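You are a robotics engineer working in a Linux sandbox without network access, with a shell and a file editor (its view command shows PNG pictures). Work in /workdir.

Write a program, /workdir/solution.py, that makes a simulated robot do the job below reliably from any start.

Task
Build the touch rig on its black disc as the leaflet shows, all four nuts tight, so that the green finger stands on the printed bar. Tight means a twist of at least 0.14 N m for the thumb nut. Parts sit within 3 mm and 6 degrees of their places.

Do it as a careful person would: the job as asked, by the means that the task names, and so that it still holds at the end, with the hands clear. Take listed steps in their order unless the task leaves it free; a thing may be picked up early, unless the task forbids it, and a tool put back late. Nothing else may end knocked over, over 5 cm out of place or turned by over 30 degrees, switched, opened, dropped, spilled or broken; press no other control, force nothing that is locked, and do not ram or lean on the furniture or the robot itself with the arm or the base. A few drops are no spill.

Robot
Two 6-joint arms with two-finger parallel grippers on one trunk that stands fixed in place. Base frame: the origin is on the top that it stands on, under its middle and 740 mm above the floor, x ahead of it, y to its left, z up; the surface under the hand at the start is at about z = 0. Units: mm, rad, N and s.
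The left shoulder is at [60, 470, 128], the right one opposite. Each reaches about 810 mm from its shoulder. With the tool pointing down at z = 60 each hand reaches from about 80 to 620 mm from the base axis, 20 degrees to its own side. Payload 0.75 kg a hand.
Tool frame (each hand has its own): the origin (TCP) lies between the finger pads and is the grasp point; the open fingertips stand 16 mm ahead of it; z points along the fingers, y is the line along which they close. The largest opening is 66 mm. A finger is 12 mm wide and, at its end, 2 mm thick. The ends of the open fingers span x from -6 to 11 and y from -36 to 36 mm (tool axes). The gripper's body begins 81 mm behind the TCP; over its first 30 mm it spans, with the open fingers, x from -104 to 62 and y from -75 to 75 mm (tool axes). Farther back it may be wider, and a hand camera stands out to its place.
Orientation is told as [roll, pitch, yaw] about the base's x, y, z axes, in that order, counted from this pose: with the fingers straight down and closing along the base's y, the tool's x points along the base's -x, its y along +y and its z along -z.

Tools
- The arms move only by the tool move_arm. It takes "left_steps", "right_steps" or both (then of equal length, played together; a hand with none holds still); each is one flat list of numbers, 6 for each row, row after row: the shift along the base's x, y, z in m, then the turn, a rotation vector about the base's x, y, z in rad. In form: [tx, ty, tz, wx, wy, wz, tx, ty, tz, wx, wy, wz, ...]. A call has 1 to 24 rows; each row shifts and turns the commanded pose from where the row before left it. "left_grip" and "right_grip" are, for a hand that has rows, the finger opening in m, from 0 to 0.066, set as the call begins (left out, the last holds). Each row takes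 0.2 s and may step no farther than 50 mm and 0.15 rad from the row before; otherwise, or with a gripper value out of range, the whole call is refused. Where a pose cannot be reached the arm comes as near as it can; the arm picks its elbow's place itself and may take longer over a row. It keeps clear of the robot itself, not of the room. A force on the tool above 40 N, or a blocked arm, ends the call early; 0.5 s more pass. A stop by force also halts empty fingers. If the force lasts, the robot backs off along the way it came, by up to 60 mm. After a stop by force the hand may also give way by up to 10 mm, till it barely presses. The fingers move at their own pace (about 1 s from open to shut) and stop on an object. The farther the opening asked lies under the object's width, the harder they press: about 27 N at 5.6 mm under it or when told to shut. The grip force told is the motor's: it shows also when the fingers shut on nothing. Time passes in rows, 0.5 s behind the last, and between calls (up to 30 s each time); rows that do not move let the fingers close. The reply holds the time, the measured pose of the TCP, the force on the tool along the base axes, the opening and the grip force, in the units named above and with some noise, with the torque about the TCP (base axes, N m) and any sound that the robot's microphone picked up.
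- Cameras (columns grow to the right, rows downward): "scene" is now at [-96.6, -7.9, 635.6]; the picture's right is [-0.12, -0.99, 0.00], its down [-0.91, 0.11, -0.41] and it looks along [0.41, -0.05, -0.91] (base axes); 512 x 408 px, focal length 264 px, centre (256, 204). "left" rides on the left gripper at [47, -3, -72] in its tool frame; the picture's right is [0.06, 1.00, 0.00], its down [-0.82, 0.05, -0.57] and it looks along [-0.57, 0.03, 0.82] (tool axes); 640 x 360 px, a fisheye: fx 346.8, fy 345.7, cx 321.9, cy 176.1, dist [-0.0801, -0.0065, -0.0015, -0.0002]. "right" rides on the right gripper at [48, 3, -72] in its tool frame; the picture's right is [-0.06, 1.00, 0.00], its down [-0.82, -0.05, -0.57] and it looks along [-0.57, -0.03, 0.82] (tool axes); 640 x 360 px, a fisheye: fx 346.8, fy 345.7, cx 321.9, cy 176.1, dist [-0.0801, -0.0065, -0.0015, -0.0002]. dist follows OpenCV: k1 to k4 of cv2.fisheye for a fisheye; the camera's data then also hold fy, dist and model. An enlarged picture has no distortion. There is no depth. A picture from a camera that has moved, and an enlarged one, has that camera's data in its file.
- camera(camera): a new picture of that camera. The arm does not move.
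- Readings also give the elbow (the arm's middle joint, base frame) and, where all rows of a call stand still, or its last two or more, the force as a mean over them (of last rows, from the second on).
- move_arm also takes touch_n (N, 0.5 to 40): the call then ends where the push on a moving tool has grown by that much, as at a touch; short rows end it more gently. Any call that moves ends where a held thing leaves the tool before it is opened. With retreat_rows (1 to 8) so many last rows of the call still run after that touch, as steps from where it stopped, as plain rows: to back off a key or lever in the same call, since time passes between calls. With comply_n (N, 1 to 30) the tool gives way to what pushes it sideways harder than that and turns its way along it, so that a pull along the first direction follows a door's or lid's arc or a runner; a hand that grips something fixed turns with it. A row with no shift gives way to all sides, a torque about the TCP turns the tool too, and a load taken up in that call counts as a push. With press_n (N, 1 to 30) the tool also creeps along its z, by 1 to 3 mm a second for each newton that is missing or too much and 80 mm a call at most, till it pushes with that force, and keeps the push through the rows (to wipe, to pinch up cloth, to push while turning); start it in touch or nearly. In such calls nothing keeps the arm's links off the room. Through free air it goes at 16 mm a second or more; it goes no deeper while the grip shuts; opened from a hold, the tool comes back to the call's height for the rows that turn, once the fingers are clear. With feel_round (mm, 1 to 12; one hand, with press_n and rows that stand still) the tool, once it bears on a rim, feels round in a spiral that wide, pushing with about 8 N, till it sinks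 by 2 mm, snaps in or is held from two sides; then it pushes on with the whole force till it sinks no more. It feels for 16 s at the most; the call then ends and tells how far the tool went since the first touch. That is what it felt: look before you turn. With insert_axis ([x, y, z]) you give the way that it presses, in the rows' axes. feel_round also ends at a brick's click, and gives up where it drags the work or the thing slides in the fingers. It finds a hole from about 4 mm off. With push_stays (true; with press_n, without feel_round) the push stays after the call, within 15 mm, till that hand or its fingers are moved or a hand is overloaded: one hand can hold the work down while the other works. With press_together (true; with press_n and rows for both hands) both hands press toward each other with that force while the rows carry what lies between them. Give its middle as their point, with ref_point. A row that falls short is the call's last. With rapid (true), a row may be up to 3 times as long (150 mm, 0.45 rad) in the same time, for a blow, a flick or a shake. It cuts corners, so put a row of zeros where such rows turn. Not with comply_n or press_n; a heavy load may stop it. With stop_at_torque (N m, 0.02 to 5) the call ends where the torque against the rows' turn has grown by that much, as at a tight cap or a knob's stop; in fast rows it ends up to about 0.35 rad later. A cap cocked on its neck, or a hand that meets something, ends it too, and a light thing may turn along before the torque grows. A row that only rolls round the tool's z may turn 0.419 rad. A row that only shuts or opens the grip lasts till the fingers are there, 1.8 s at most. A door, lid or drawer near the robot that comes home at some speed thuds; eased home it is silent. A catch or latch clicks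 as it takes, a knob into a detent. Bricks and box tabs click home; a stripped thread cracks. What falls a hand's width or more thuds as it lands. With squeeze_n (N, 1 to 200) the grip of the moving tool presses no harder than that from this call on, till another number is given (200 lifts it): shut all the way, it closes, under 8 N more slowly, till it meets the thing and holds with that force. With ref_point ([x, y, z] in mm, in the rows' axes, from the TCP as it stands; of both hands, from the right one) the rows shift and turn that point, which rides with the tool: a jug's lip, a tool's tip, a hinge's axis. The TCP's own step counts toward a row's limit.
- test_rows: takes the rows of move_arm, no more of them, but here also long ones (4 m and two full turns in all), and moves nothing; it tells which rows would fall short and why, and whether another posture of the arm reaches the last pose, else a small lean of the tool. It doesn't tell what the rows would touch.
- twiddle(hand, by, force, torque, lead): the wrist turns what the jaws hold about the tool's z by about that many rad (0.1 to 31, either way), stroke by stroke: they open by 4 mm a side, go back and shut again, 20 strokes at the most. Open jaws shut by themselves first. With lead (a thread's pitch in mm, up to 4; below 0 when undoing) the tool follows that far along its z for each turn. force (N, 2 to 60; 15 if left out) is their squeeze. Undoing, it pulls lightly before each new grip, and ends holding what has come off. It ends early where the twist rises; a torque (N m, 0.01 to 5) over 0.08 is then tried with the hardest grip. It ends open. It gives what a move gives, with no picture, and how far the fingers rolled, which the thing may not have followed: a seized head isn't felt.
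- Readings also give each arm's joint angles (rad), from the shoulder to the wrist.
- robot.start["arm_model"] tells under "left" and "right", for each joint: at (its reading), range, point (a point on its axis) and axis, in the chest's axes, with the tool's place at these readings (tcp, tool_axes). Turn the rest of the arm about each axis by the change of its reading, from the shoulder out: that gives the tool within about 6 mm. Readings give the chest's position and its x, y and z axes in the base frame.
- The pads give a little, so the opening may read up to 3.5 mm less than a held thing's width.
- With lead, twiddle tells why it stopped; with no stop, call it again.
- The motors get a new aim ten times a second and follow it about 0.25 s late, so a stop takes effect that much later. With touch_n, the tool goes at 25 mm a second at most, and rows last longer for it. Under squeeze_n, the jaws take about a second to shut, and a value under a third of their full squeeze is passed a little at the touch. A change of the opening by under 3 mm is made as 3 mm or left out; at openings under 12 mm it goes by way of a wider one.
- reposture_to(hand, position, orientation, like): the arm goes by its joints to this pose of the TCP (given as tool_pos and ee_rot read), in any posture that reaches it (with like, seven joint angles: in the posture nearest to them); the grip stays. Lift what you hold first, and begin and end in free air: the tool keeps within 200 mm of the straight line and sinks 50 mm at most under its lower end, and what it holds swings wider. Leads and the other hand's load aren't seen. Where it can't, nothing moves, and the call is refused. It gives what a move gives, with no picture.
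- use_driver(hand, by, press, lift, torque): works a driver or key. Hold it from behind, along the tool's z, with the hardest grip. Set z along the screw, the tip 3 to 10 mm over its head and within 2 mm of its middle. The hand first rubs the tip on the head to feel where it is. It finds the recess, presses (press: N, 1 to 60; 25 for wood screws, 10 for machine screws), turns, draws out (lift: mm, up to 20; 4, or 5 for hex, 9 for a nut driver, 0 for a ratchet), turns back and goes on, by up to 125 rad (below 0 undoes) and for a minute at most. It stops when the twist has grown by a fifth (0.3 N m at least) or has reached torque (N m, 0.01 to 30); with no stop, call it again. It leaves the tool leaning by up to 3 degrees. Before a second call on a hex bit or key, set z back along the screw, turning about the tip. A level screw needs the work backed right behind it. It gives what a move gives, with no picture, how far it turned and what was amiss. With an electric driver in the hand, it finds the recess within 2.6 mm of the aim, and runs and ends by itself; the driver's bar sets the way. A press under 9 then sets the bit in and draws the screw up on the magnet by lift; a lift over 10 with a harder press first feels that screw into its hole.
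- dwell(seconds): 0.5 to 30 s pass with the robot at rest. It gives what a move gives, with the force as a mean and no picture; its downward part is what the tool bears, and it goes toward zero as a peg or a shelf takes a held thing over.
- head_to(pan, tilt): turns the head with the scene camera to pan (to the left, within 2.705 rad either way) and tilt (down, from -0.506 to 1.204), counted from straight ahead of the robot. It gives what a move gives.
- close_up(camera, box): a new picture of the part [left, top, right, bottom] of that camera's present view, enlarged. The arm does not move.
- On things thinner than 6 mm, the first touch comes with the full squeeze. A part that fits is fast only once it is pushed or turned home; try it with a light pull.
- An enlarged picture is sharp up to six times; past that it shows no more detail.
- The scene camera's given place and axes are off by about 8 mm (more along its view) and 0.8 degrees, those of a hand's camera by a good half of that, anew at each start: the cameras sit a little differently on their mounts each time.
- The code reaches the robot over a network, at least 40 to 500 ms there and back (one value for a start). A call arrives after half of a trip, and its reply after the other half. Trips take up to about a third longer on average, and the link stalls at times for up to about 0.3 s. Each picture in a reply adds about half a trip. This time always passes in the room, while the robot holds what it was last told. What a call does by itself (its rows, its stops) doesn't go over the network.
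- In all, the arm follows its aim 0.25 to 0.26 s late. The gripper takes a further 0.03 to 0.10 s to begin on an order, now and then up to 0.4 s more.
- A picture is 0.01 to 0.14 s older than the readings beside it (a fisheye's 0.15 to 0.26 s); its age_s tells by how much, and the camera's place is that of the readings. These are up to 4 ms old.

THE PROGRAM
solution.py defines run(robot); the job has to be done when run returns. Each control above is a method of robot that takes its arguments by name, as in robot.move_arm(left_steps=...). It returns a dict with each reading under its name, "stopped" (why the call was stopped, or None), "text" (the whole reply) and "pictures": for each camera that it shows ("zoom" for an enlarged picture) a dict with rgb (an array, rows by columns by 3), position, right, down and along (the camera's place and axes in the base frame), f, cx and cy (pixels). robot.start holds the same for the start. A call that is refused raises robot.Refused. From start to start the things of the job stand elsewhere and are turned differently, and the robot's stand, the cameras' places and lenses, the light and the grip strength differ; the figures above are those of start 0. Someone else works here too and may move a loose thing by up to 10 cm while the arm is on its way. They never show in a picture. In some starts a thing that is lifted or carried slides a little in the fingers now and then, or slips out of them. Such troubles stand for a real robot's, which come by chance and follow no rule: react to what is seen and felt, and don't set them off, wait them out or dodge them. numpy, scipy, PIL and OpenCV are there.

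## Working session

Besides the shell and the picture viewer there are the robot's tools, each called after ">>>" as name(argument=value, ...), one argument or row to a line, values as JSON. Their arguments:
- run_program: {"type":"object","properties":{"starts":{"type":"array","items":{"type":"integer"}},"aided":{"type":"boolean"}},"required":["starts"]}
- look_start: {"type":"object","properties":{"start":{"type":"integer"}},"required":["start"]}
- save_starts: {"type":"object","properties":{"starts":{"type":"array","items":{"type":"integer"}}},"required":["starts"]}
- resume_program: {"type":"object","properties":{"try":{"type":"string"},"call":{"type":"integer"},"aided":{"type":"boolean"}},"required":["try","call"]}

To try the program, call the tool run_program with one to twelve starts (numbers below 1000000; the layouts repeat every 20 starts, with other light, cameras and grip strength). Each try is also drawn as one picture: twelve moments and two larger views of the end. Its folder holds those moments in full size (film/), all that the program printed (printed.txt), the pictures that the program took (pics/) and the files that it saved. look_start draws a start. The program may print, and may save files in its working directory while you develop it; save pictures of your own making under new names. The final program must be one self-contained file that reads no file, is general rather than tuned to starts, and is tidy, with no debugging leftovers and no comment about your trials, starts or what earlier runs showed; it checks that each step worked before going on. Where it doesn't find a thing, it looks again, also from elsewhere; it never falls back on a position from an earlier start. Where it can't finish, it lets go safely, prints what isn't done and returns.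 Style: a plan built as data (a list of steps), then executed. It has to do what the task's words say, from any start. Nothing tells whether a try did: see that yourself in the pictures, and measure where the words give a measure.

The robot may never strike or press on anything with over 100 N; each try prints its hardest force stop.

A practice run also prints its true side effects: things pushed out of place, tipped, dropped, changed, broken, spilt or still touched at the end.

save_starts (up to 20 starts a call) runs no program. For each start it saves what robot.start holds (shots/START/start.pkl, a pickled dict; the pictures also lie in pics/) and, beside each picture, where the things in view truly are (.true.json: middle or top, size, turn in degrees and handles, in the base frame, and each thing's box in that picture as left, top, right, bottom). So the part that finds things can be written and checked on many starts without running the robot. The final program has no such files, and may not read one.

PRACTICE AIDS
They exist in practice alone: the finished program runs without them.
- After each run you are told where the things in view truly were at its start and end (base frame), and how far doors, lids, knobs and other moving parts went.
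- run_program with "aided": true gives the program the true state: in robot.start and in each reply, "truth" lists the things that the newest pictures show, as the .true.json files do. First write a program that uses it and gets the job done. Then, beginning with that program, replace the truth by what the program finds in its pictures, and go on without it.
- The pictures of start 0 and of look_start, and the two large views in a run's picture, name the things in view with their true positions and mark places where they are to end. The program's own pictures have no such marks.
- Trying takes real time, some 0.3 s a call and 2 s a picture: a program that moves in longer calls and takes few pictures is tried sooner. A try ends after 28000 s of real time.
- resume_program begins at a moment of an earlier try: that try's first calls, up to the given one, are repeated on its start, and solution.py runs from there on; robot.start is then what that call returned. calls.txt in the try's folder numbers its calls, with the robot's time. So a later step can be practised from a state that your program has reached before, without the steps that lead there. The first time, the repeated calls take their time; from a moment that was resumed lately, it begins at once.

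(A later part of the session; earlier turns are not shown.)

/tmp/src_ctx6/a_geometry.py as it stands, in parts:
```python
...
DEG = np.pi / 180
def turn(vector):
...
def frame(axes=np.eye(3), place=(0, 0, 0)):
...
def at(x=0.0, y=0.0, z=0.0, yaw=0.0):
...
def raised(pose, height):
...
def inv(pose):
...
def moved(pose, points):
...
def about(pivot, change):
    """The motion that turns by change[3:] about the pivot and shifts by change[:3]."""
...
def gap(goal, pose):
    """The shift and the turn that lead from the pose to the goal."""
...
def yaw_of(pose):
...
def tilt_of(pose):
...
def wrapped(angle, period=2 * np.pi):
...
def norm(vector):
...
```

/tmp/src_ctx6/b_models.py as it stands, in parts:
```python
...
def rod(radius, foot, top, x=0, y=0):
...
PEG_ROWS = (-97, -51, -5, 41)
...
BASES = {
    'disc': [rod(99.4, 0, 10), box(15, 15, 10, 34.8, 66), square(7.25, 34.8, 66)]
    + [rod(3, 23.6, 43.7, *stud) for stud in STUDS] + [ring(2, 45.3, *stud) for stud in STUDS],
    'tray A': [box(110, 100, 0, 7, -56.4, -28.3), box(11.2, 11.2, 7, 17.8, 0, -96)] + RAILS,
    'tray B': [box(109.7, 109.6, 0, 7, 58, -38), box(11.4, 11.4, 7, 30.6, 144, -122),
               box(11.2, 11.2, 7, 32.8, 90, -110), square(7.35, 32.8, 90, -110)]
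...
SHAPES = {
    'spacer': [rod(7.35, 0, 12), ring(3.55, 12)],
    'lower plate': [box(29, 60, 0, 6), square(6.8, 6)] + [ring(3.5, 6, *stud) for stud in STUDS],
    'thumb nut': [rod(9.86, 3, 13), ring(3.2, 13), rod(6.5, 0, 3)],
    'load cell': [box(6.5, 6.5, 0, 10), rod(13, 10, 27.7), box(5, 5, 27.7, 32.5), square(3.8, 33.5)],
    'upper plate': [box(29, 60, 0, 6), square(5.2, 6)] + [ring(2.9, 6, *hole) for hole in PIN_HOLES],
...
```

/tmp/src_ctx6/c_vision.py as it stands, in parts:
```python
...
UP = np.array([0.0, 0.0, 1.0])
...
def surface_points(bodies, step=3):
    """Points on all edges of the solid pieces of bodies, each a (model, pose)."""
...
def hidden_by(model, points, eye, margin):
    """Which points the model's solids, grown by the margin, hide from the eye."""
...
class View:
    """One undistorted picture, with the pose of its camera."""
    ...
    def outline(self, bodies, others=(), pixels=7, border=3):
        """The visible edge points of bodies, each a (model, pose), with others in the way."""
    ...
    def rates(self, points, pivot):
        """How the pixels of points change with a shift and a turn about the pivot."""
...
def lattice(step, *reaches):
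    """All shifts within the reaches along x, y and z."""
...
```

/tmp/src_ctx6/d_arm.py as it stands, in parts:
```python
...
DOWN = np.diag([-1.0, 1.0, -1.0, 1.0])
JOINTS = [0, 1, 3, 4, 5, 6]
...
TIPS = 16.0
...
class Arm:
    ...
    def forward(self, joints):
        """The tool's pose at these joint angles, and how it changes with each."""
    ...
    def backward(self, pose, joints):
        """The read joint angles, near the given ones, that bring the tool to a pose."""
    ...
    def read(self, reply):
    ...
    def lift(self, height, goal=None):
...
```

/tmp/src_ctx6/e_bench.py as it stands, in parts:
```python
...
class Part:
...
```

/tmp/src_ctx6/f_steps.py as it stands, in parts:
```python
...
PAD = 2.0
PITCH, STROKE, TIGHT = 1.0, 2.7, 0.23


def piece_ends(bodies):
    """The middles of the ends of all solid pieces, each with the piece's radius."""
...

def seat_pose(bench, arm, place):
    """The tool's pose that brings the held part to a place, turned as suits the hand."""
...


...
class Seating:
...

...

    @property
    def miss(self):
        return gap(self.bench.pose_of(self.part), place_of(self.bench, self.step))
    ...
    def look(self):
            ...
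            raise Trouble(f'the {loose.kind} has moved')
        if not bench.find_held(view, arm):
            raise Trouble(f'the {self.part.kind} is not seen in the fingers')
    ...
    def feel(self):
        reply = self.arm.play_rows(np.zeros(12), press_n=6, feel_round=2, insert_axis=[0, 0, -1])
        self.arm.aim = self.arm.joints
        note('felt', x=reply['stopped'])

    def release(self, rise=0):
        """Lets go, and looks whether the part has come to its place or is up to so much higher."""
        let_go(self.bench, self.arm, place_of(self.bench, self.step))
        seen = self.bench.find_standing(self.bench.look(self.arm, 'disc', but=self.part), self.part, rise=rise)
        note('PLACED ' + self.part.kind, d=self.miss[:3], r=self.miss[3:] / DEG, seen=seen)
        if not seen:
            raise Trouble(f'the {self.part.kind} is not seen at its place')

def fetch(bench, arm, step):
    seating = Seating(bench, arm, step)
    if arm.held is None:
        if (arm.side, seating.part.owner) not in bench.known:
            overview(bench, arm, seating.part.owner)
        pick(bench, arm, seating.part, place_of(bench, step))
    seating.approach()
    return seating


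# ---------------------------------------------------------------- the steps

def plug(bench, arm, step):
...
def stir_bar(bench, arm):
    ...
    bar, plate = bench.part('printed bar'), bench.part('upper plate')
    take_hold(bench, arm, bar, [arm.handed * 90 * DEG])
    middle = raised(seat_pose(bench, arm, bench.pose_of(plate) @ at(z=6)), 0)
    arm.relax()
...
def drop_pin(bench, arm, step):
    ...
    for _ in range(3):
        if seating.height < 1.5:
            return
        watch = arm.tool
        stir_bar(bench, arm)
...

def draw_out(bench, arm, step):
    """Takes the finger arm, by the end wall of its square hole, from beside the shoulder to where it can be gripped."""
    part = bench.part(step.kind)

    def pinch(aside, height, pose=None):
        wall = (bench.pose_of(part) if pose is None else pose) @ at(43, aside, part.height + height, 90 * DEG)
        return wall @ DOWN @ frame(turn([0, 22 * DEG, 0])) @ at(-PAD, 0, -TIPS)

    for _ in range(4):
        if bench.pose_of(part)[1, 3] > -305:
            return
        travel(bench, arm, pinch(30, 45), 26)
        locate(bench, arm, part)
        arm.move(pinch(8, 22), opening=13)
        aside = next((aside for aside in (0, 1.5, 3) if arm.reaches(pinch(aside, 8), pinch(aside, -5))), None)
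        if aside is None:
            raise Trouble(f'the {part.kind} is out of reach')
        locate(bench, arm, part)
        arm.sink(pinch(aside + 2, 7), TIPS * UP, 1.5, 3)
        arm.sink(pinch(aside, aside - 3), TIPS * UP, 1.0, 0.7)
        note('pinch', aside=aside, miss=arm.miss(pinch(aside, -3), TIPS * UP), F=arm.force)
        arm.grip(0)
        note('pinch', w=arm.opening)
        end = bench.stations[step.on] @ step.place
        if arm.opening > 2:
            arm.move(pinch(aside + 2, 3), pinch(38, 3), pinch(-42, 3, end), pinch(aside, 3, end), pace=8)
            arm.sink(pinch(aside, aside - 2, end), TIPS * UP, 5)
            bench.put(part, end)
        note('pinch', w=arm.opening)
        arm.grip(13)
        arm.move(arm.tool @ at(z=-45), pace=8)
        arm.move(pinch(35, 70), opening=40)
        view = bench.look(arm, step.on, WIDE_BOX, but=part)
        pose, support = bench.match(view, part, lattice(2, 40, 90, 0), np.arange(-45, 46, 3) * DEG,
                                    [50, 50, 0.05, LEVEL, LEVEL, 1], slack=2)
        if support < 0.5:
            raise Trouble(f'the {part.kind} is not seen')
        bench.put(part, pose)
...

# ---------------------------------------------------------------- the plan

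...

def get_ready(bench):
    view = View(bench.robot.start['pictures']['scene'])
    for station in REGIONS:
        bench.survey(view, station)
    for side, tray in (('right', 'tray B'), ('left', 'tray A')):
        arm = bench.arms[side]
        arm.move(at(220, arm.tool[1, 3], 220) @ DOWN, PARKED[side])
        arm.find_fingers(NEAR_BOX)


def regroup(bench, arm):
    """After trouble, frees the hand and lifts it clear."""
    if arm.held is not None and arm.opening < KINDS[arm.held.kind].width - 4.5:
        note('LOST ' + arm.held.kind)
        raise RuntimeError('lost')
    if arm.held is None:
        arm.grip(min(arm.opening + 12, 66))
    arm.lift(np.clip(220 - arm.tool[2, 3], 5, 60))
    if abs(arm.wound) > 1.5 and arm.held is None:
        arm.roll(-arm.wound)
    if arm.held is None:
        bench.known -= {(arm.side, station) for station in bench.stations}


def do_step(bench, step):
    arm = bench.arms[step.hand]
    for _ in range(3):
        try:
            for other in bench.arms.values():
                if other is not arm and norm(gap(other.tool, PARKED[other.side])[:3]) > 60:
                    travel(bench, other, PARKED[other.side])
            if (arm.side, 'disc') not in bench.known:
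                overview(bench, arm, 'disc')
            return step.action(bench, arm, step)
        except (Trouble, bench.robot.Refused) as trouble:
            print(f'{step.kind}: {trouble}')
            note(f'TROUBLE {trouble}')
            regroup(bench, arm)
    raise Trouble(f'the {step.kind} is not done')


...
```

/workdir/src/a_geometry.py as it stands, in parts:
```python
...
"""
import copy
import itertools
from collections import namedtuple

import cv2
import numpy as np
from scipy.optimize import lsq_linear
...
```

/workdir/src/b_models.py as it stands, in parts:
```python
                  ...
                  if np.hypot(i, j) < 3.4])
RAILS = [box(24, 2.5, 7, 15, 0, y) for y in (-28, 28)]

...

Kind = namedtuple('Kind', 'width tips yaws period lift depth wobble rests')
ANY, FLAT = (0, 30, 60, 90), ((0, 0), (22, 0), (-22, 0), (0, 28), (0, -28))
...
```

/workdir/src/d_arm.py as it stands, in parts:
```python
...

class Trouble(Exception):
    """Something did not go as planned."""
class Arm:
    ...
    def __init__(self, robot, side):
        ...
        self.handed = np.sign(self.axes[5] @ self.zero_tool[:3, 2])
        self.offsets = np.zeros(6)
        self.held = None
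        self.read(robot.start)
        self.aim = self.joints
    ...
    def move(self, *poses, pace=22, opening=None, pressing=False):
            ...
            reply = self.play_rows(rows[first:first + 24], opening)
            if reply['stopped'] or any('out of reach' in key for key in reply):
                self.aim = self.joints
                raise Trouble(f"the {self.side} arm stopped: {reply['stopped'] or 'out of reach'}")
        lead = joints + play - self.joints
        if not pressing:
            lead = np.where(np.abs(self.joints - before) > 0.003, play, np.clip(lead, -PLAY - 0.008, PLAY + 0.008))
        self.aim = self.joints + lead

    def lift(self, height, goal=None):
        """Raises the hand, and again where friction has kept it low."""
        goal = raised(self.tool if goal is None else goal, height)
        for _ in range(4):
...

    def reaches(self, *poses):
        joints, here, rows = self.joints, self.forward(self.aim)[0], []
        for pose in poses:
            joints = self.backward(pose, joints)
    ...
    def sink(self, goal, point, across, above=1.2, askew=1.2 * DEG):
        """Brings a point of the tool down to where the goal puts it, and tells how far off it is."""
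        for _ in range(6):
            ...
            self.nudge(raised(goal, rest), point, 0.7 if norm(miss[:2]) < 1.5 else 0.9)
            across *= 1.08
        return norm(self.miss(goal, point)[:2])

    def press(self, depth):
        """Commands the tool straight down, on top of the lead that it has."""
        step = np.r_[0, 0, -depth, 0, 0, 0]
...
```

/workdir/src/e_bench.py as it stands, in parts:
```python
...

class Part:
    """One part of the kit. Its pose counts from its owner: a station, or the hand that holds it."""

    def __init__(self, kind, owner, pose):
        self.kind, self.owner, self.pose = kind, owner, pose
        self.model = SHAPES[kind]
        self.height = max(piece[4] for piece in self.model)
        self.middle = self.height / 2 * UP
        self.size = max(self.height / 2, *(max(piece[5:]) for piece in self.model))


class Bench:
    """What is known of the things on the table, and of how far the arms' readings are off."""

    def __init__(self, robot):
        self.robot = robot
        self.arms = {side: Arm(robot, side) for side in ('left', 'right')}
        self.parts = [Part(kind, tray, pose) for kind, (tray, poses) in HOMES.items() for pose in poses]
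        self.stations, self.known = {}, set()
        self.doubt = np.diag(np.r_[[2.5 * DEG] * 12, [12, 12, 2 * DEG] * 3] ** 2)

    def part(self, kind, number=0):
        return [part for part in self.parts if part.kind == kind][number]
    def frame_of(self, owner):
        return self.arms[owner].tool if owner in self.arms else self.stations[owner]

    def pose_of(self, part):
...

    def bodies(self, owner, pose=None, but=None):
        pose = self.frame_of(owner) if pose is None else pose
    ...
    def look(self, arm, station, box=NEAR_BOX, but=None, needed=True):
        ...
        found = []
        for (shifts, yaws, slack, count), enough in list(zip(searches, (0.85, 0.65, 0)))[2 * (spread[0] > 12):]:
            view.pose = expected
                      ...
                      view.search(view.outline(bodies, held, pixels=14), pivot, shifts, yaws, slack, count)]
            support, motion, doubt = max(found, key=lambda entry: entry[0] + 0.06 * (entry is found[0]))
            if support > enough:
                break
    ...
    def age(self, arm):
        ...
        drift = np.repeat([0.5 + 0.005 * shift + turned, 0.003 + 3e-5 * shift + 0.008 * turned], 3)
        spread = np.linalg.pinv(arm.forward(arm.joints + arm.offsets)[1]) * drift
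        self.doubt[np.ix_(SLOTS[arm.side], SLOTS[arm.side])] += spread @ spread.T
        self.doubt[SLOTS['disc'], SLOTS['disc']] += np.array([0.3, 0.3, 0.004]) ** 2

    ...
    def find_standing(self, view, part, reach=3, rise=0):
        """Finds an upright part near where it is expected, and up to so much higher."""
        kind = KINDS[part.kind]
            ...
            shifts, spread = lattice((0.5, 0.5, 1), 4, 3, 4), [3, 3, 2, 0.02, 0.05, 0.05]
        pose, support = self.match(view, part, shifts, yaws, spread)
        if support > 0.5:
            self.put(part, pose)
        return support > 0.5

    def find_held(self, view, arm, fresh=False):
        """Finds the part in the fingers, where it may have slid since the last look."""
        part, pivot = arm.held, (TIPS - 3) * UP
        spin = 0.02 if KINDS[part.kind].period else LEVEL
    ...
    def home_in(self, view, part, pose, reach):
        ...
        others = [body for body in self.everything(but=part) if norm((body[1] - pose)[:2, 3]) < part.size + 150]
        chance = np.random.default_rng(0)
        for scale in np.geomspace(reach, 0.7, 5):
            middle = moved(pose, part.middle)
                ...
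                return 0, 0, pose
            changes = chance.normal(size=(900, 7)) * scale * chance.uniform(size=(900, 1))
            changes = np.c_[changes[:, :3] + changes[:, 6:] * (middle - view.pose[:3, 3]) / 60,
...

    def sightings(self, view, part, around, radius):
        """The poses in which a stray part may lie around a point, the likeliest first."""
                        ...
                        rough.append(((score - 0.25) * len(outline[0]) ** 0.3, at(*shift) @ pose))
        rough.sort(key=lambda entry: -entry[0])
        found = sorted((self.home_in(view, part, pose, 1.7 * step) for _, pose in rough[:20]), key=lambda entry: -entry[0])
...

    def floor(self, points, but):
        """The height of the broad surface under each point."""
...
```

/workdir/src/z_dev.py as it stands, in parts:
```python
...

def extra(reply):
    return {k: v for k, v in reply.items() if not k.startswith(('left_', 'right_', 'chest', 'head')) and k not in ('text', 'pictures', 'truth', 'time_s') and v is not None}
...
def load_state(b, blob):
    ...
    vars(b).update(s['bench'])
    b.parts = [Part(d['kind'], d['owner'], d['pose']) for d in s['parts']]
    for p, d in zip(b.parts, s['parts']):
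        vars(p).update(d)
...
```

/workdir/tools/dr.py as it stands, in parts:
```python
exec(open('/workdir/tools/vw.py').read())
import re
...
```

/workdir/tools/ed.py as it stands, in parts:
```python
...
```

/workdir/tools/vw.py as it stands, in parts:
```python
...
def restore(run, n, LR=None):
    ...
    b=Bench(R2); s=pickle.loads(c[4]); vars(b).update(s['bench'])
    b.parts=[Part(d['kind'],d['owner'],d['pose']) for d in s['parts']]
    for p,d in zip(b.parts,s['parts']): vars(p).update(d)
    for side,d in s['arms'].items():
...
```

```bash
cd /workdir && python3 - <<'E'
exec(open('/workdir/tools/ed.py').read())
import os
sub('a_','import copy\nimport itertools\nfrom collections import namedtuple\n','import copy\nimport itertools\nfrom collections import namedtuple\nfrom contextlib import suppress\nfrom functools import lru_cache\n')
# ---- models
sub('b_',"RAILS = [","PEGS = [rod(2.5, 7, 13.5, x, y) for x in (-124, -74) for y in PEG_ROWS]\nRAILS = [")
between('b_',"Kind = namedtuple",None,'''# width, tips, yaws: how wide a part is in the grip, at what height the fingertips end, the hand's turns.
# period: the turn after which it looks the same (0: round). lift, depth: how deep it sits in its tray and in the rig.
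# wobble: its play in the tray. slant: how far the hand may lean from its axis. rights: the tilt from which it
# falls back on its foot. rests: its tilts about x and y when it has fallen. Angles but wobble are in degrees.
Kind = namedtuple('Kind', 'width tips yaws period lift depth wobble slant rights rests')
ANY, FLAT = (0, 30, 60, 90), ((0, 0), (22, 0), (-22, 0), (0, 28), (0, -28))
KINDS = {
    'spacer': Kind(15, 3, ANY, 0, 10, 35, 0, 32, 40, ((0, 0), (90, 0))),
    'lower plate': Kind(58, -4.5, (90,), 180, 8, 23, 0, 25, 15, FLAT),
    'thumb nut': Kind(20, 3, ANY, 0, 10, 11.5, 0, 32, 36, ((0, 0), (90, 0), (180, 0))),
    'load cell': Kind(26, 16, ANY, 90, 11, 10, 0, 25, 12, ((0, 0), (40, 0), (90, 0), (145, 0))),
    'upper plate': Kind(58, -4.5, (90,), 180, 8, 5.5, 0, 25, 15, FLAT),
    'printed bar': Kind(12, 15, (90,), 180, 4, 0, 0, 25, 15, FLAT),
    'locating pin': Kind(12, 18.5, ANY, 0, 16, 15.5, 0.01, 53, 0, ((0, 0), (85, 0), (180, 0))),
    'collared post': Kind(14, 100, (0, 90), 90, 25, 25, 0.02, 53, 0, ((0, 0), (70, 0), (87, 0), (105, 0))),
    'finger arm': Kind(25, 5, (0,), 360, 4, 26, 0, 25, 15, ((0, 0), (0, 25), (0, -25))),
    'test finger': Kind(20, 55, ANY[::-1], 0, 27, 39.5, 0.03, 53, 0, ((0, 0), (87, 0), (180, 0))),
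}

''')
# ---- arm
sub('d_','''class Trouble(Exception):''','''@lru_cache
def hand_points(width, opening):
    """Points on the fingers, on their way from an opening to a width, and on the front of the gripper's body."""
    fingers = [(x, side * y, TIPS - back) for back in (0, 3, 7, 12, 20, 30, 45, 70) for side in (1, -1)
               for x in np.linspace(-2 - 0.39 * back, 8 + 0.2 * back, 4)
               for y in np.linspace(width / 2 + 0.1 * back, opening / 2 + 2 + max(0.45 * back, 1.25 * back - 30), 4)]
    return np.vstack([fingers, lattice((13.8, 15, 1), 83, 75, 0) + [-21, 0, -77]])


class Trouble(Exception):''')
sub('d_',"""        self.offsets = np.zeros(6)
        self.held = None
""","""        self.low, self.high = (np.array(model['range'])[JOINTS] + [0.12, -0.12]).T
        self.low[[2, 4]] = 0.65, 0.3
        self.offsets = np.zeros(6)
        self.held, self.held_yaw, self.setbacks = None, 0.0, 0
""")
sub('d_','''    @property
    def tool(self):''','''    def posture(self, pose):
        """The joint angles for a pose; None where a joint would be near its end, or elbow or wrist straight."""
        joints = wrapped(self.backward(pose, np.r_[self.joints[:3], 0, 1.2, 0]))
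        reached = norm(gap(pose, self.forward(joints + self.offsets)[0])) < 0.01
        return joints if reached and (self.low < joints).all() and (joints < self.high).all() else None

    def strain(self, pose):
        """How awkward a pose is for the arm."""
        joints = self.posture(pose)
        return np.inf if joints is None else np.abs(joints[2:] - [1.8, 0, 1.2, 0]) @ [0.1, 0.05, 0.1, 0.05]

    @property
    def tool(self):''')
sub('d_',"""            if reply['stopped'] or any('out of reach' in key for key in reply):
                self.aim = self.joints
                raise Trouble(f"the {self.side} arm stopped: {reply['stopped'] or 'out of reach'}")
""","""            if reply['stopped'] or any('out of reach' in key for key in reply):
                self.aim = self.joints
                raise Trouble(reply['stopped'] or f'the {self.side} arm does not reach so far')
""")
sub('d_',"""        self.aim = self.joints + lead

""","""        self.aim = self.joints + lead
        if self.held and self.opening < 3:
            raise Trouble(f'the {self.held.kind} has slipped out')

""")
sub('d_',"""            across *= 1.08
""","""            across *= 1.08
            if self.force[2] > 14 and miss[2] - self.miss(goal, point)[2] < 0.3 * (miss[2] - rest):
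                self.relax()
                break
""")
sub('d_',"""    def reaches(self, *poses):
""","""    def reaches(self, *poses):
        \"\"\"Whether the arm gets through these poses, clear of the robot itself.\"\"\"
""")
sub('d_','where the goal puts it, and tells how far off it is.','where the goal puts it, unless blocked, and tells how far aside it is.')
# ---- bench
between('e_','class Part:','class Bench:','''class Part:
    """One part of the kit. Its pose counts from its owner: a station, the hand that holds it, or None if lost."""

    def __init__(self, kind, owner, pose):
        self.kind, self.owner, self.pose = kind, owner, pose
        self.tray, self.home, self.stray = owner, pose, False
        self.model = SHAPES[kind]
        self.height = max(piece[4] for piece in self.model)
        self.middle = self.height / 2 * UP
        self.size = max(self.height / 2, *(max(piece[5:]) for piece in self.model))

    def lowest(self, pose):
        return surface_points([(self.model, pose)])[:, 2].min()

    def alike(self, pose, other, within):
        """Whether two poses of the part come to the same."""
        offset, period = inv(other) @ pose, KINDS[self.kind].period * DEG
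        turned = max(tilt_of(offset), abs(wrapped(yaw_of(offset), period)) if period else 0)
        return norm(moved(offset, self.middle) - self.middle) < within and turned < 0.03 + 0.5 * within / self.size


''')
sub('e_',"""        self.stations, self.known = {}, set()
""","""        self.stations, self.known, self.pinned = {}, set(), {}
        self.chance = np.random.default_rng(0)
""")
sub('e_',"else self.stations[owner]\n","else self.stations.get(owner, np.eye(4))\n")
sub('e_',"""    def bodies(self, owner""","""    def lose(self, part):
        part.owner, part.pose, part.stray = None, self.pose_of(part), True

    def nearest_station(self, point):
        return min(self.stations, key=lambda name: norm(self.middle_of(name) - point))

    def middle_of(self, station):
        return moved(self.stations[station], (*BASES[station][0][1:3], 0))

    def obstacles(self, but=None):
        bodies = [body for station in self.stations for body in self.bodies(station, but=but)]
        return bodies + [(PEGS, self.frame_of('tray A'))]

    def bodies(self, owner""")
sub('e_',"for (shifts, yaws, slack, count), enough in list(zip(searches, (0.85, 0.65, 0)))[2 * (spread[0] > 12):]:","for shifts, yaws, slack, count in searches[2 * (spread[0] > 12):]:")
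sub('e_',"if support > enough:","if support > (0.85 if station == 'disc' and count == 1 else 0.65):")
sub('e_',"0.06 * (entry is found[0])","0.08 * (entry is found[0])")
sub('e_',"""        spread = np.linalg.pinv(arm.forward(arm.joints + arm.offsets)[1]) * drift
        self.doubt[np.ix_(SLOTS[arm.side], SLOTS[arm.side])] += spread @ spread.T
""","""        rates = arm.forward(arm.joints + arm.offsets)[1] / drift[:, None]
        self.doubt[np.ix_(SLOTS[arm.side], SLOTS[arm.side])] += np.linalg.inv(rates.T @ rates + np.eye(6) / 0.06 ** 2)
""")
sub('e_',"""        pose, support = self.match(view, part, shifts, yaws, spread)
        if support > 0.5:
            self.put(part, pose)
        return support > 0.5
""","""        if part.stray:
            shifts, spread = lattice((0.7, 0.7, 2), 6, 6, 4), [3, 3, 1.5, 0.03, 0.03, 0.05]
        pose, support = self.match(view, part, shifts, yaws, spread)
        if support < 0.75 and part.kind == 'printed bar':
            pose, support = self.match(view, part, lattice(0.7, 10, 10, 0), yaws, [10, 10, *spread[2:]])
        if support > 0.5:
            self.put(part, pose)
            for key, place in self.pinned.items() if part.kind == 'printed bar' else ():
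                self.put(self.part(*key), pose @ place)
        return support > 0.5
""")
sub('e_','"""Finds an upright part near where it is expected, and up to so much higher."""','"""Finds a part near where it is expected to stand, and up to so much higher."""')
sub('e_',"""        chance = np.random.default_rng(0)
        for scale""","""        for scale""")
sub('e_',"changes = chance.normal(size=(900, 7)) * scale * chance.uniform(size=(900, 1))","changes = self.chance.normal(size=(900, 7)) * scale * self.chance.uniform(size=(900, 1))")
sub('e_',"def sightings(self, view, part, around, radius):","def sightings(self, view, part, around, radius, guesses, least):")
between('e_',"        rough.sort(key=lambda entry: -entry[0])","    def floor(","""        rough = [pose for _, pose in sorted(rough, key=lambda entry: -entry[0])[:20]]
        rough += [pose for pose in guesses if norm((moved(pose, part.middle) - around)[:2]) < radius + 10]
        found = sorted((self.home_in(view, part, pose, 1.7 * step) for pose in rough), key=lambda entry: -entry[0])
        note('match stray', view, view.outline([(part.model, e[2]) for e in found[:1]], self.everything(but=part), pixels=3), best=[(float(round(e[0], 1)), round(e[1], 2), moved(e[2], part.middle).round().tolist(), round(tilt_of(e[2]) / DEG)) for e in found[:2]])
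        taken = [moved(self.pose_of(other), other.middle) for other in self.parts if other is not part]
        for _, support, pose in found:
            middle = moved(pose, part.middle)
            if support > least and part.lowest(pose) > -10 and np.linalg.norm(taken - middle, axis=1).min() > 8:
                taken.append(middle)
                yield pose

""")
# ---- handling
s=open('/workdir/src/f_steps.py').read()
i,j,k=s.index('def seat_pose'),s.index('# ---------------------------------------------------------------- the steps'),s.index('# ---------------------------------------------------------------- the plan')
open('/workdir/src/h_steps.py','w').write('# ---------------------------------------------------------------- setting parts in\n\n'+s[i:k])
open('/workdir/src/i_plan.py','w').write(s[k:])
os.remove('/workdir/src/f_steps.py')
E
cat > src/f_handling.py <<'E'
# ---------------------------------------------------------------- handling

PARKED = {'left': at(280, 340, 190) @ DOWN, 'right': at(300, -380, 220) @ DOWN}
PAD = 2.0


def leaning(pose, lean):
    """The tool pointing down a pose's z, its camera's side lowered by the lean."""
    return pose @ DOWN @ frame(turn([0, -lean, 0]))


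def clear_level(bench, arm, goal):
    """The height at which the hand and its load pass above all that stands on the way to a goal."""
    start = arm.tool
    load = [hand_points(0, round(arm.opening))] + [surface_points([body], 8) for body in bench.bodies(arm.side, at())]
    load = np.vstack([points @ pose[:3, :3].T for points in load for pose in (start, goal)])
    things = np.array([[*moved(pose, (x, y, z)), np.hypot(half_x, half_y * (kind == 'box'))]
                       for model, pose in bench.obstacles() for kind, x, y, foot, top, half_x, half_y in model
                       for z in (foot, top)])
    line = np.linspace(start[:2, 3], goal[:2, 3], 30)
    away = np.linalg.norm(things[:, None, :2] - line, axis=2).min(1) - things[:, 3]
    near = away[:, None] < np.linalg.norm(load[:, :2], axis=1) + 16
    return ((things[:, 2:3] * near).max(0) - load[:, 2]).max() + 22


def route(bench, arm, goal):
    """The way to a goal: up, across and down, with the wrist turning the way that it can."""
    level, joints = clear_level(bench, arm, goal), arm.posture(goal)
    first, last = (raised(pose, max(level - pose[2, 3], least)) for pose, least in ((arm.tool, 0), (goal, 8)))
    shares = (1 / 3, 2 / 3) if joints is not None and np.abs(joints - arm.joints)[3:].sum() > 2.2 else ()
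    between = [frame(arm.forward(arm.joints + arm.offsets + share * (joints - arm.joints))[0][:3, :3],
                     (first + share * (last - first))[:3, 3]) for share in shares]
    return [first, *between, last, goal]


def travel(bench, arm, goal, opening=None):
    arm.move(*route(bench, arm, goal), opening=opening)


def park(bench, but=None):
    for arm in bench.arms.values():
        if arm is not but and norm(gap(arm.tool, PARKED[arm.side])[:3]) > 60:
            travel(bench, arm, PARKED[arm.side])


def survey_anew(bench, station):
    """Seeks a station with the scene camera, the arms out of the way, and turns the head if need be."""
    park(bench)
    for pan in (0, 0.6, -0.6):
        bench.robot.head_to(pan=pan, tilt=1.15)
        if bench.survey(View(bench.robot.camera(camera='scene')['pictures']['scene']), station):
            return
    raise Trouble(f'the {station} is not found')


def overview(bench, arm, station):
    """Lets a hand find a station from high above, unless it knows it."""
    for again in (False, True):
        if (arm.side, station) in bench.known:
            return
        if again:
            survey_anew(bench, station)
        x, y, _ = bench.middle_of(station)
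        goal = at(max(x + 20, 170), y, 170) @ DOWN
        goal = raised(goal, max(clear_level(bench, arm, goal) - 170, 0))
        with suppress(*() if again else [Trouble]):
            travel(bench, arm, goal)
            bench.look(arm, station, WIDE_BOX)
            bench.known.add((arm.side, station))


def grasp_pose(part, pose, yaw, lean=0.0, height=0.0):
    """The tool's pose for a part that lies so. Yaw counts about the part's axis, lean and height from the vertical."""
    hold = pose @ at(z=KINDS[part.kind].tips + 4, yaw=yaw)
    upright = hold @ frame(turn([0, np.arctan2(hold[2, 0], hold[2, 2]), 0]))
    tips = leaning(upright @ at(z=height - 4 + min(3 * abs(lean), 1.3)), lean)
    return tips @ at(-PAD - np.clip(8 * lean, -3, 6), 0, -TIPS)


def locate(bench, arm, part):
    view = bench.look(arm, part.owner, but=part if part.stray else None, needed=not part.stray)
    if not bench.find_standing(view, part):
        raise Trouble(f'the {part.kind} is not where it was')


def take_hold(bench, arm, part, yaw, lean=0.0, height=0.0):
    """Grips a part, and checks by width and by sight that it is between the fingers."""
    kind, owner = KINDS[part.kind], part.owner
    above = part.height - kind.tips

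    def grasp(extra):
        return grasp_pose(part, bench.pose_of(part), yaw, lean, height + extra)

    travel(bench, arm, grasp(above + 22), kind.width + 10)
    locate(bench, arm, part)
    arm.sink(grasp(above + 4), TIPS * UP, 1.5, 3)
    if part.stray:
        locate(bench, arm, part)
    arm.sink(grasp(0), TIPS * UP, 0.8, 0.7 if part.stray else 1.2)
    arm.grip(0)
    note('grip', opening=arm.opening, off=gap(grasp(0), arm.tool)[:3], yaw=yaw / DEG, lean=lean / DEG, height=height)
    if abs(arm.opening - kind.width + 1.5) > 3:
        raise Trouble(f'the fingers missed the {part.kind}')
    bench.put(part, bench.pose_of(part), arm.side)
    if not bench.find_held(arm.picture(NEAR_BOX), arm, part, fresh=not part.stray):
        bench.put(part, bench.pose_of(part), owner)
        raise Trouble(f'the {part.kind} lies badly in the fingers')
    arm.held, arm.held_yaw, arm.setbacks = part, yaw, 0
    note('held', at=part.pose[:3, 3], up=part.pose[:3, 2] / DEG)


def let_go(bench, arm, pose):
    """Opens the fingers and lifts the hand off the part, which is expected to end at the pose."""
    part, arm.held = arm.held, None
    arm.grip(KINDS[part.kind].width + 12)
    bench.put(part, pose, bench.nearest_station(pose[:3, 3]))
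    part.stray = False
    arm.lift(surface_points([(part.model, pose)])[:, 2].max() + 17 - moved(arm.tool, TIPS * UP)[2])


def pick(bench, arm, part, place):
    """Takes a part from its tray, with the hand leaning if its place is far off or the post in the way."""
    kind, pose = KINDS[part.kind], bench.pose_of(part)
    away = norm((place[:3, 3] - arm.points[0])[:2]) + 0.25 * max(place[2, 3] + kind.tips - 40, 0)
    lean, yaws = np.arcsin(np.clip((away - 515) / 270, 0, 0.5)), (90,)
    if part.kind == 'locating pin' and norm(gap(bench.pose_of(bench.part('collared post')), pose)[:2]) < 90:
        lean = -22 * DEG
    elif lean < 4 * DEG or 90 not in kind.yaws:
        lean, yaws = 0, kind.yaws
    for yaw in arm.handed * DEG * np.array(yaws):
        if arm.reaches(*route(bench, arm, grasp_pose(part, pose, yaw, lean, -6))):
            take_hold(bench, arm, part, yaw, lean)
            return arm.lift(kind.lift + 8)
    raise Trouble(f'the {part.kind} is out of reach')


E
cat > src/g_strays.py <<'E'
# ---------------------------------------------------------------- parts that have fallen or been moved

def has_room(bench, part, tool, points, margin):
    """Whether points of the tool keep clear of the table, of the leaflet beyond the disc and of all but the part."""
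    points, behind = moved(tool, points), moved(tool, -1e3 * UP)
    ahead = max(((points - back * tool[:3, 2]) @ [1, 0, -0.36]).max() for back in (0, 60))
    if points[:, 2].min() < margin or ahead > max(bench.middle_of('disc')[0] + 125, 320):
        return False
    return not any(hidden_by(model, moved(inv(pose), points), moved(inv(pose), behind), margin).any()
                   for model, pose in bench.obstacles(part))


def reached(bench, arm, choices):
    """Of choices, each (cost, tool pose, ...), those that the arm gets to, the easiest first."""
    costs = [choice[0] + arm.strain(choice[1]) + bench.chance.uniform(0, 0.05) for choice in choices]
    for index in np.argsort(costs)[:40]:
        if costs[index] < np.inf and arm.reaches(*route(bench, arm, choices[index][1])):
            yield choices[index][1:]


def glance(bench, arm, part, spot, distance):
    """A picture of a spot from above, or None if the hand does not get there."""
    bearing = np.arctan2(*(spot - arm.points[0])[1::-1]) + bench.chance.uniform(-1, 1)
    choices = []
    for extra, lean, yaw in itertools.product((0, 35, 80), (0, 0.35, 0.7), np.arange(-3, 4) / 2):
        tool = leaning(at(*spot, bearing + yaw), lean) @ at(0.4 * (distance + extra) - 47, 0, 72 - distance - extra)
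        if has_room(bench, part, tool, hand_points(0, 66), 12):
            choices.append((extra / 50 + lean + abs(yaw) / 3, tool))
    for tool, in reached(bench, arm, choices):
        travel(bench, arm, tool, 66)
        return bench.look(arm, bench.nearest_station(spot), WIDE_BOX, needed=False)


def seek(bench, arm, part, place):
    """Looks for a lost part: where it was last, then farther and farther off. What seems to be it is seen from near."""
    home = bench.stations[part.tray] @ part.home
    guesses = [part.pose, home] + [raised(place, height) for height in np.arange(0, KINDS[part.kind].depth + 1, 6)]
    last = moved(part.pose, part.middle) * [1, 1, 0]
    spots = lattice(110, 110, 220, 0) + [170, 130 * np.sign(arm.points[0, 1]), 0]
    for spot in [last, last, *sorted(spots, key=lambda spot: norm(spot - last))]:
        view = glance(bench, arm, part, spot, 235)
        for rough in itertools.islice(bench.sightings(view, part, spot, 105, guesses, 0.55), 3) if view else ():
            middle = moved(rough, part.middle)
            near = glance(bench, arm, part, middle, 110 + 1.5 * part.size)
            for pose in bench.sightings(near, part, middle, 14, [rough, *guesses], 0.7) if near else ():
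                part.stray = not part.alike(pose, home, 3)
                if part.stray:
                    bench.put(part, settled(bench, part, pose), bench.nearest_station(middle))
                else:
                    bench.put(part, home, part.tray)
                note('FOUND', at=moved(bench.pose_of(part), part.middle), tilt=tilt_of(bench.pose_of(part)) / DEG, stray=part.stray, true=truth_of(part.kind, middle))
                return
    raise Trouble(f'the {part.kind} is not found')


def settled(bench, part, pose):
    """A seen pose, made exactly upright and put exactly on the surface where it nearly is."""
    if part.kind == 'spacer' and tilt_of(pose) > 135 * DEG:
        pose = pose @ at(z=part.height) @ DOWN
    if tilt_of(pose) < 2 / part.size:
        pose = about(moved(pose, part.middle), np.r_[0, 0, 0, np.cross(pose[:3, 2], UP)]) @ pose
    sunk = bench.floor(moved(pose, part.middle)[None], part)[0] - part.lowest(pose)
    return raised(pose, sunk) if abs(sunk) < 3 else pose


def grasps(bench, part, pose):
    """The ways in which the hand has room to grip a part that lies so; those along its axis cost least."""
    kind = KINDS[part.kind]
    yaws = np.add.outer(kind.yaws, (0, 180)).ravel() * DEG
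    if 30 in kind.yaws:
        yaws = np.arctan2(pose[2, 1], pose[2, 0]) + np.arange(0, 360, 30) * DEG
    points = hand_points(kind.width, min(kind.width + 10, 66))
    for yaw, lean in itertools.product(yaws, np.arange(-37.5, 46, 7.5) * DEG):
        for height in np.arange(0, 4.6 if kind.tips > 0 else 8, 1.5):
            tool = grasp_pose(part, pose, yaw, lean, height)
            if tilt_of(tool @ DOWN) < 48 * DEG and has_room(bench, part, tool, points, 1):
                cramped = not has_room(bench, part, raised(tool, 3), points, 3.5)
                cost = tilt_of(inv(pose) @ tool @ DOWN) + 0.3 * tilt_of(tool @ DOWN) + abs(tool[2, 1])
                yield cost + 0.08 * height + 0.3 * cramped, tool, (yaw, lean, height)
                break


def yaw_at_place(bench, arm, part, grip, place):
    """The hand's yaw for setting a part in that it grips so; None if there is none."""
    kind = KINDS[part.kind]
    if tilt_of(grip @ DOWN) < kind.slant * DEG:
        tools = [place @ at(z=3, yaw=yaw * DEG) @ grip for yaw in range(0, 360, kind.period or 15)]
        points = hand_points(kind.width, min(kind.width + 12, 66))
        choices = [(arm.strain(raised(tool, kind.depth + 20)), tool) for tool in tools if has_room(bench, part, tool, points, 3)]
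        for tool, in reached(bench, arm, choices):
            return yaw_of(tool) - yaw_of(bench.stations['disc'])


def free_spots(bench, arm, part):
    """Flat spots on the arm's side, the roomiest first."""
    spots = lattice(15, 70, 165, 0) + [185, 125 * np.sign(arm.points[0, 1]), 0]
    spots[:, 2] = bench.floor(spots, part)
    edges = surface_points(bench.obstacles(part), 6)
    room = np.minimum(np.linalg.norm(spots[:, None, :2] - edges[:, :2], axis=2).min(1), part.size + 30) * (spots[:, 2] < 12)
    room -= 0.03 * np.linalg.norm(spots - arm.tool[:3, 3], axis=1) + 0.1 * np.abs(spots[:, 0] - 190)
    for _ in range(6):
        spot = spots[room.argmax()]
        room[np.linalg.norm(spots - spot, axis=1) < 40] = -np.inf
        yield spot


def ways_to_lay(bench, arm, spot):
    """The ways to lay the held part down at a spot: on its foot, or on its side with room for a slanting grip."""
    part, kind = arm.held, KINDS[arm.held.kind]
    hand = hand_points(kind.width, min(kind.width + 12, 66))
    points = np.vstack([hand, surface_points([(part.model, part.pose)], 6)])
    for yaw, lean in itertools.product(np.arange(0, 360, 20) * DEG, np.arange(-45, 56, 5) * DEG):
        pose = leaning(at(yaw=yaw), lean) @ part.pose
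        tilt = tilt_of(pose)
        if kind.rights * DEG < tilt and not 83 * DEG < tilt < 120 * DEG:
            continue
        pose = at(*spot - [*moved(pose, part.middle)[:2], part.lowest(pose)]) @ pose
        tool = pose @ inv(part.pose)
        if not has_room(bench, part, raised(tool, 5), points, 3):
            continue
        if tilt <= kind.rights * DEG:
            yield tilt + 0.3 * abs(lean), tool
        else:
            regrip = grasp_pose(part, pose, np.arctan2(pose[2, 1], pose[2, 0]), 45 * DEG, 3)
            if has_room(bench, part, regrip, hand, 2):
                yield 2 + 3 * abs(tilt - 87 * DEG) + 3 * arm.strain(regrip), tool


def lay_off(bench, arm):
    """Lays the held part down at a free spot, so that it can be gripped in a better way."""
    part = arm.held
    for spot in free_spots(bench, arm, part):
        for tool, in reached(bench, arm, list(ways_to_lay(bench, arm, spot))):
            note('LAY OFF', spot=spot, tilt=tilt_of(tool @ part.pose) / DEG, lean=tilt_of(tool @ DOWN) / DEG)
            travel(bench, arm, raised(tool, 22))
            bench.look(arm, bench.nearest_station(spot), WIDE_BOX, needed=False)
            arm.sink(tool, TIPS * UP, 4)
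            let_go(bench, arm, bench.pose_of(part))
            return bench.lose(part)
    raise Trouble(f'there is no room to lay the {part.kind} down')


def retrieve(bench, arm, part, place):
    """Picks a stray part up. Where it cannot be set in as it is gripped, it is first laid down in a better way."""
    for _ in range(4):
        pose, chosen, yaw, slants = bench.pose_of(part), None, None, set()
        for tool, way in reached(bench, arm, list(grasps(bench, part, pose))):
            chosen, slant = chosen or way, round(8 * pose[:3, 2] @ tool[:3, 0])
            if slant not in slants or KINDS[part.kind].period:
                slants.add(slant)
                yaw = yaw_at_place(bench, arm, part, inv(pose) @ tool, place)
            if yaw is not None or tilt_of(inv(pose) @ tool @ DOWN) > (KINDS[part.kind].slant + 10) * DEG:
                break
        if chosen is None:
            raise Trouble(f'the {part.kind} lies where it cannot be gripped')
        note('RETRIEVE', way=np.array(chosen if yaw is None else way) / [DEG, DEG, 1], yaw=yaw and yaw / DEG)
        take_hold(bench, arm, part, *chosen if yaw is None else way)
        arm.lift(20)
        if yaw is not None:
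            arm.held_yaw = yaw
            return
        lay_off(bench, arm)
        seek(bench, arm, part, place)
    raise Trouble(f'the {part.kind} does not come to lie so that it can be used')


E
python3 - <<'E'
exec(open('/workdir/tools/ed.py').read())
sub('e_',"def find_held(self, view, arm, fresh=False):","def find_held(self, view, arm, part, fresh=False):")
sub('e_',"part, pivot = arm.held, (TIPS - 3) * UP","pivot = (TIPS - 3) * UP")
sub('h_',"bench.find_held(view, arm)","bench.find_held(view, arm, self.part)")
sub('h_',"def seat_pose","PITCH, STROKE, TIGHT = 1.0, 2.7, 0.23\n\n\ndef seat_pose")
sub('h_',"""        reply = self.arm.play_rows(np.zeros(12), press_n=6, feel_round=2, insert_axis=[0, 0, -1])
        self.arm.aim = self.arm.joints
        note('felt', x=reply['stopped'])
""","""        self.arm.play_rows(np.zeros(12), press_n=6, feel_round=2, insert_axis=[0, 0, -1])
        self.arm.aim = self.arm.joints
        note('felt')
""")
sub('h_',"""        let_go(self.bench, self.arm, place_of(self.bench, self.step))
""","""        let_go(self.bench, self.arm, place_of(self.bench, self.step))
        if tilt_of(self.arm.tool @ DOWN) > 33 * DEG:
            travel(self.bench, self.arm, at(*moved(self.arm.tool, TIPS * UP) + 24 * UP, self.arm.handed) @ DOWN)
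""")
between('h_',"def fetch(","# ----","""def fetch(bench, arm, step):
    seating = Seating(bench, arm, step)
    if arm.held is None and seating.part.stray:
        retrieve(bench, arm, seating.part, place_of(bench, step))
    elif arm.held is None:
        overview(bench, arm, seating.part.tray)
        pick(bench, arm, seating.part, place_of(bench, step))
    seating.approach()
    return seating


""")
sub('h_',"take_hold(bench, arm, bar, [arm.handed * 90 * DEG])","take_hold(bench, arm, bar, arm.handed * 90 * DEG * np.sign(bar.pose[0, 0]))\n    arm.held_yaw = arm.handed * 90 * DEG")
sub('h_',"middle = raised(seat_pose(bench, arm, bench.pose_of(plate) @ at(z=6)), 0)","middle = seat_pose(bench, arm, bench.pose_of(plate) @ at(z=6))")
sub('h_',"""        if seating.height < 1.5:
            return
""","""        if seating.height < 1.8:
            bench.pinned[step.kind, step.number] = step.place
            if step.number:
                bench.pinned['upper plate', 0] = at(z=-6)
            return
""")
between('h_',"def draw_out(",None,'''def draw_out(bench, arm, step):
    """Takes the finger arm, by the end wall of its square hole, from beside the shoulder to where it can be gripped."""
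    part = bench.part(step.kind)

    def pinch(aside, height, pose=None):
        wall = (bench.pose_of(part) if pose is None else pose) @ at(43, aside, part.height + height, 90 * DEG)
        return leaning(wall, -22 * DEG) @ at(-PAD, 0, -TIPS)

    for _ in range(4):
        if arm.reaches(*route(bench, arm, at(y=-10) @ grasp_pose(part, bench.pose_of(part), 0))):
            return
        travel(bench, arm, pinch(30, 45), 26)
        locate(bench, arm, part)
        arm.move(pinch(8, 22), opening=13)
        aside = next((aside for aside in (0, 1.5, 3) if arm.reaches(pinch(aside, 8), pinch(aside, -5))), None)
        if aside is None:
            raise Trouble(f'the {part.kind} is out of reach')
        locate(bench, arm, part)
        arm.sink(pinch(aside + 2, 7), TIPS * UP, 1.5, 3)
        arm.sink(pinch(aside, aside - 3), TIPS * UP, 1.0, 0.7)
        note('pinch', aside=aside, miss=arm.miss(pinch(aside, -3), TIPS * UP), F=arm.force)
        arm.grip(0)
        note('pinch', w=arm.opening)
        end = place_of(bench, step)
        if arm.opening > 2:
            arm.move(pinch(aside + 2, 3), pinch(38, 3), pinch(-42, 3, end), pinch(aside, 3, end), pace=8)
            arm.sink(pinch(aside, aside - 2, end), TIPS * UP, 5)
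            bench.put(part, end)
        note('pinch', w=arm.opening)
        arm.grip(13)
        arm.move(arm.tool @ at(z=-45), pace=8)
        bench.lose(part)
        seek(bench, arm, part, end)
    raise Trouble(f'the {part.kind} does not come out')


''')
between('i_',"def get_ready(",None,'''def get_ready(bench):
    """Finds the disc and the trays, parks the hands and lets their cameras find the fingers."""
    view = View(bench.robot.start['pictures']['scene'])
    unseen = [station for station in REGIONS if not bench.survey(view, station)]
    for arm in (bench.arms['right'], bench.arms['left']):
        arm.move(at(220, arm.tool[1, 3], 220) @ DOWN, PARKED[arm.side])
        for opening in (66, 45, 25):
            arm.grip(opening)
            if arm.find_fingers(NEAR_BOX):
                break
    for station in unseen:
        survey_anew(bench, station)


def regroup(bench, arm, step):
    """After trouble, finds out whether the hand still holds its part, lifts it clear and doubts all places."""
    part = bench.part(step.kind, step.number)
    if arm.held is part:
        arm.grip(0)
        arm.setbacks += 1
    elif arm.held:
        let_go(bench, arm, bench.pose_of(arm.held))
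    if arm.held is None or arm.opening < 3:
        arm.held = None
        arm.grip(arm.opening + 10)
        if step.action is not tighten:
            note('LOST ' + part.kind)
            bench.lose(part)
    with suppress(Trouble):
        arm.lift(np.clip(220 - arm.tool[2, 3], 5, 55))
    bench.known -= {(arm.side, station) for station in bench.stations}


def do_step(bench, step):
    """Does one step, and after trouble takes it up again from what is seen."""
    arm, part = bench.arms[step.hand], bench.part(step.kind, step.number)
    for attempt in range(9):
        try:
            if attempt:
                regroup(bench, arm, step)
            park(bench, but=arm)
            overview(bench, arm, 'disc')
            if arm.held and arm.setbacks > 1:
                lay_off(bench, arm)
            if part.owner is None:
                overview(bench, arm, part.tray)
                seek(bench, arm, part, place_of(bench, step))
                if part.alike(bench.pose_of(part), place_of(bench, step), 3):
                    part.stray = False
                    return bench.put(part, place_of(bench, step))
            return step.action(bench, arm, step)
        except (Trouble, bench.robot.Refused) as trouble:
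            print(f'{step.kind}: {trouble}')
            note(f'TROUBLE {trouble}')
    raise Trouble(f'the {step.kind} could not be fitted')


def run(robot):
    bench, to_do = Bench(robot), list(PLAN)
    try:
        get_ready(bench)
        while to_do:
            do_step(bench, to_do[0])
            del to_do[0]
    except (Trouble, robot.Refused) as trouble:
        print(f'Stopped: {trouble}.')
    for arm in bench.arms.values():
        if arm.held:
            with suppress(Trouble, robot.Refused):
                lay_off(bench, arm)
    with suppress(Trouble, robot.Refused):
        park(bench)
    undone = ', '.join(f'{step.action.__name__} ({step.kind} {step.number + 1})' for step in to_do)
    print(f'Not done: {undone}.' if to_do else 'The rig is built.')
''')
sub('z_','def extra(reply):','''def truth_of(kind, near):
    ts = [t for t in DEV['truth'] or [] if t['name'] == kind]
    t = min(ts, key=lambda t: norm(np.array(t['centre']) - near), default=None)
    return t and (t['centre'], t['tilt'])


def extra(reply):''')
sub('z_',"""    b.parts = [Part(d['kind'], d['owner'], d['pose']) for d in s['parts']]
""","")
sub('/workdir/tools/vw.py',"""    b.parts=[Part(d['kind'],d['owner'],d['pose']) for d in s['parts']]
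""","")
E
python3 tools/build.py dev "range(24)" && cat /tmp/e_drop.py; grep -n "TROUBLE" -B3 runs/030_start28/notes.txt | head -8 | cut -c1-150;  grep -n "TROUBLE" -B3 runs/030_start24/notes.txt | head -8 | cut -c1-150
```

```text
def experiment(bench):
    rng = np.random.default_rng(int(abs(bench.stations['disc'][0, 3]) * 1000))
    real = dict(zip([(s.kind, s.number) for s in PLAN], PLAN))
    order = [('spacer', int(rng.integers(2))), ('thumb nut', int(rng.integers(2))), ('load cell', 0), ('spacer', 2 + int(rng.integers(2))), ('thumb nut', 2 + int(rng.integers(2))), ('lower plate', 0),
             ('locating pin', 0), ('collared post', 0), ('locating pin', 1), ('test finger', 0), ('locating pin', 2), ('printed bar', 0), ('upper plate', 0)]
    for kind, number in order:
        step = real[kind, number]; part = bench.part(kind, number); arm = bench.arms['left' if part.owner == 'tray A' else 'right']
        try:
            for other in bench.arms.values():
                if other is not arm and norm(gap(other.tool, PARKED[other.side])[:3]) > 60:
                    travel(bench, other, PARKED[other.side])
            for st in ('disc', part.owner):
                if (arm.side, st) not in bench.known: overview(bench, arm, st)
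            pick(bench, arm, part, bench.stations['disc'] @ at(z=30))
            here = bench.pose_of(part)[:3, 3]; top = {'left': 68, 'right': 100}[arm.side]
            f = rng.uniform(-0.25, 0.85); d = (bench.stations['disc'][:3, 3] - here) * [1, 1, 0]
            up = raised(arm.tool, (top - here[2]) * min(1, 1 + 4 * f))
            arm.move(up, at(*(d * max(f, 0.01))) @ up)
            v = d / norm(d) * 0.018 if f > 0 else UP * 0.01
            arm.play_rows([np.r_[v, 0, 0, 0]] * 3, KINDS[kind].width + 8); arm.aim = arm.joints
            arm.held = None; part.owner = 'nowhere'
            note('DROP ' + kind, number=number, at=here + d * max(f, 0), f=f)
            p = here + d * max(f, 0)
            travel(bench, arm, at(max(p[0] - 50, 130), p[1], 165) @ DOWN, 66)
            arm.picture(WIDE_BOX); note('PIC')
            try: bench.look(arm, 'disc' if abs(p[1]) < 150 else HOMES[kind][0], WIDE_BOX)
            except Trouble: pass
            bench.robot.close_up(camera='scene', box=[90, 100, 430, 330]); note('SCENE')
        except Trouble as t:
            note(f'TROUBLE {t}')
            if arm.held: arm.held.owner = 'nowhere'
            arm.held = None; arm.grip(66); arm.lift(50)
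573-711 1239s STEP 15 printed bar cpu=56.31
574-714 1245s look tray B support=0.58 n=5 d=[-1.08 0.09 0.06] r=[0.73 -0.46 0.54] sd=[0.18 0.30 0.23]
575-714 1245s match printed bar support=0.24 d=[0.04 3.1 0.00] r=[-0.00 -0.00 -0.22]
576:714 1245s TROUBLE the printed bar is not where it was
--
578-721 1265s look tray B support=0.69 n=1 d=[-2.21 1.11 1.01] r=[0.15 0.00 -0.62] sd=[0.60 0.67 0.31]
579-725 1273s look tray B support=0.53 n=5 d=[0.05 -2.27 -0.33] r=[0.96 0.18 0.43] sd=[0.16 0.26 0.29]
580-725 1273s match printed bar support=0.25 d=[0.12 2.52 0.00] r=[-0.00 -0.00 -0.33]
832-1076 1596s grip opening=13.10 off=[0.81 -0.23 1.29] yaw=0.00 lean=0.00
833-1077 1596s match collared post support=0.98 d=[0.09 0.10 -0.02] r=[0.23 -0.40 -0.07]
834-1077 1596s held at=[0.40 -0.22 114.7] up=[0.48 0.07 -57.3]
835:1078 1599s TROUBLE the right arm stopped: stopped in row 6 (right hand): the held thing left the tool; the commanded pose is now the measured one
```

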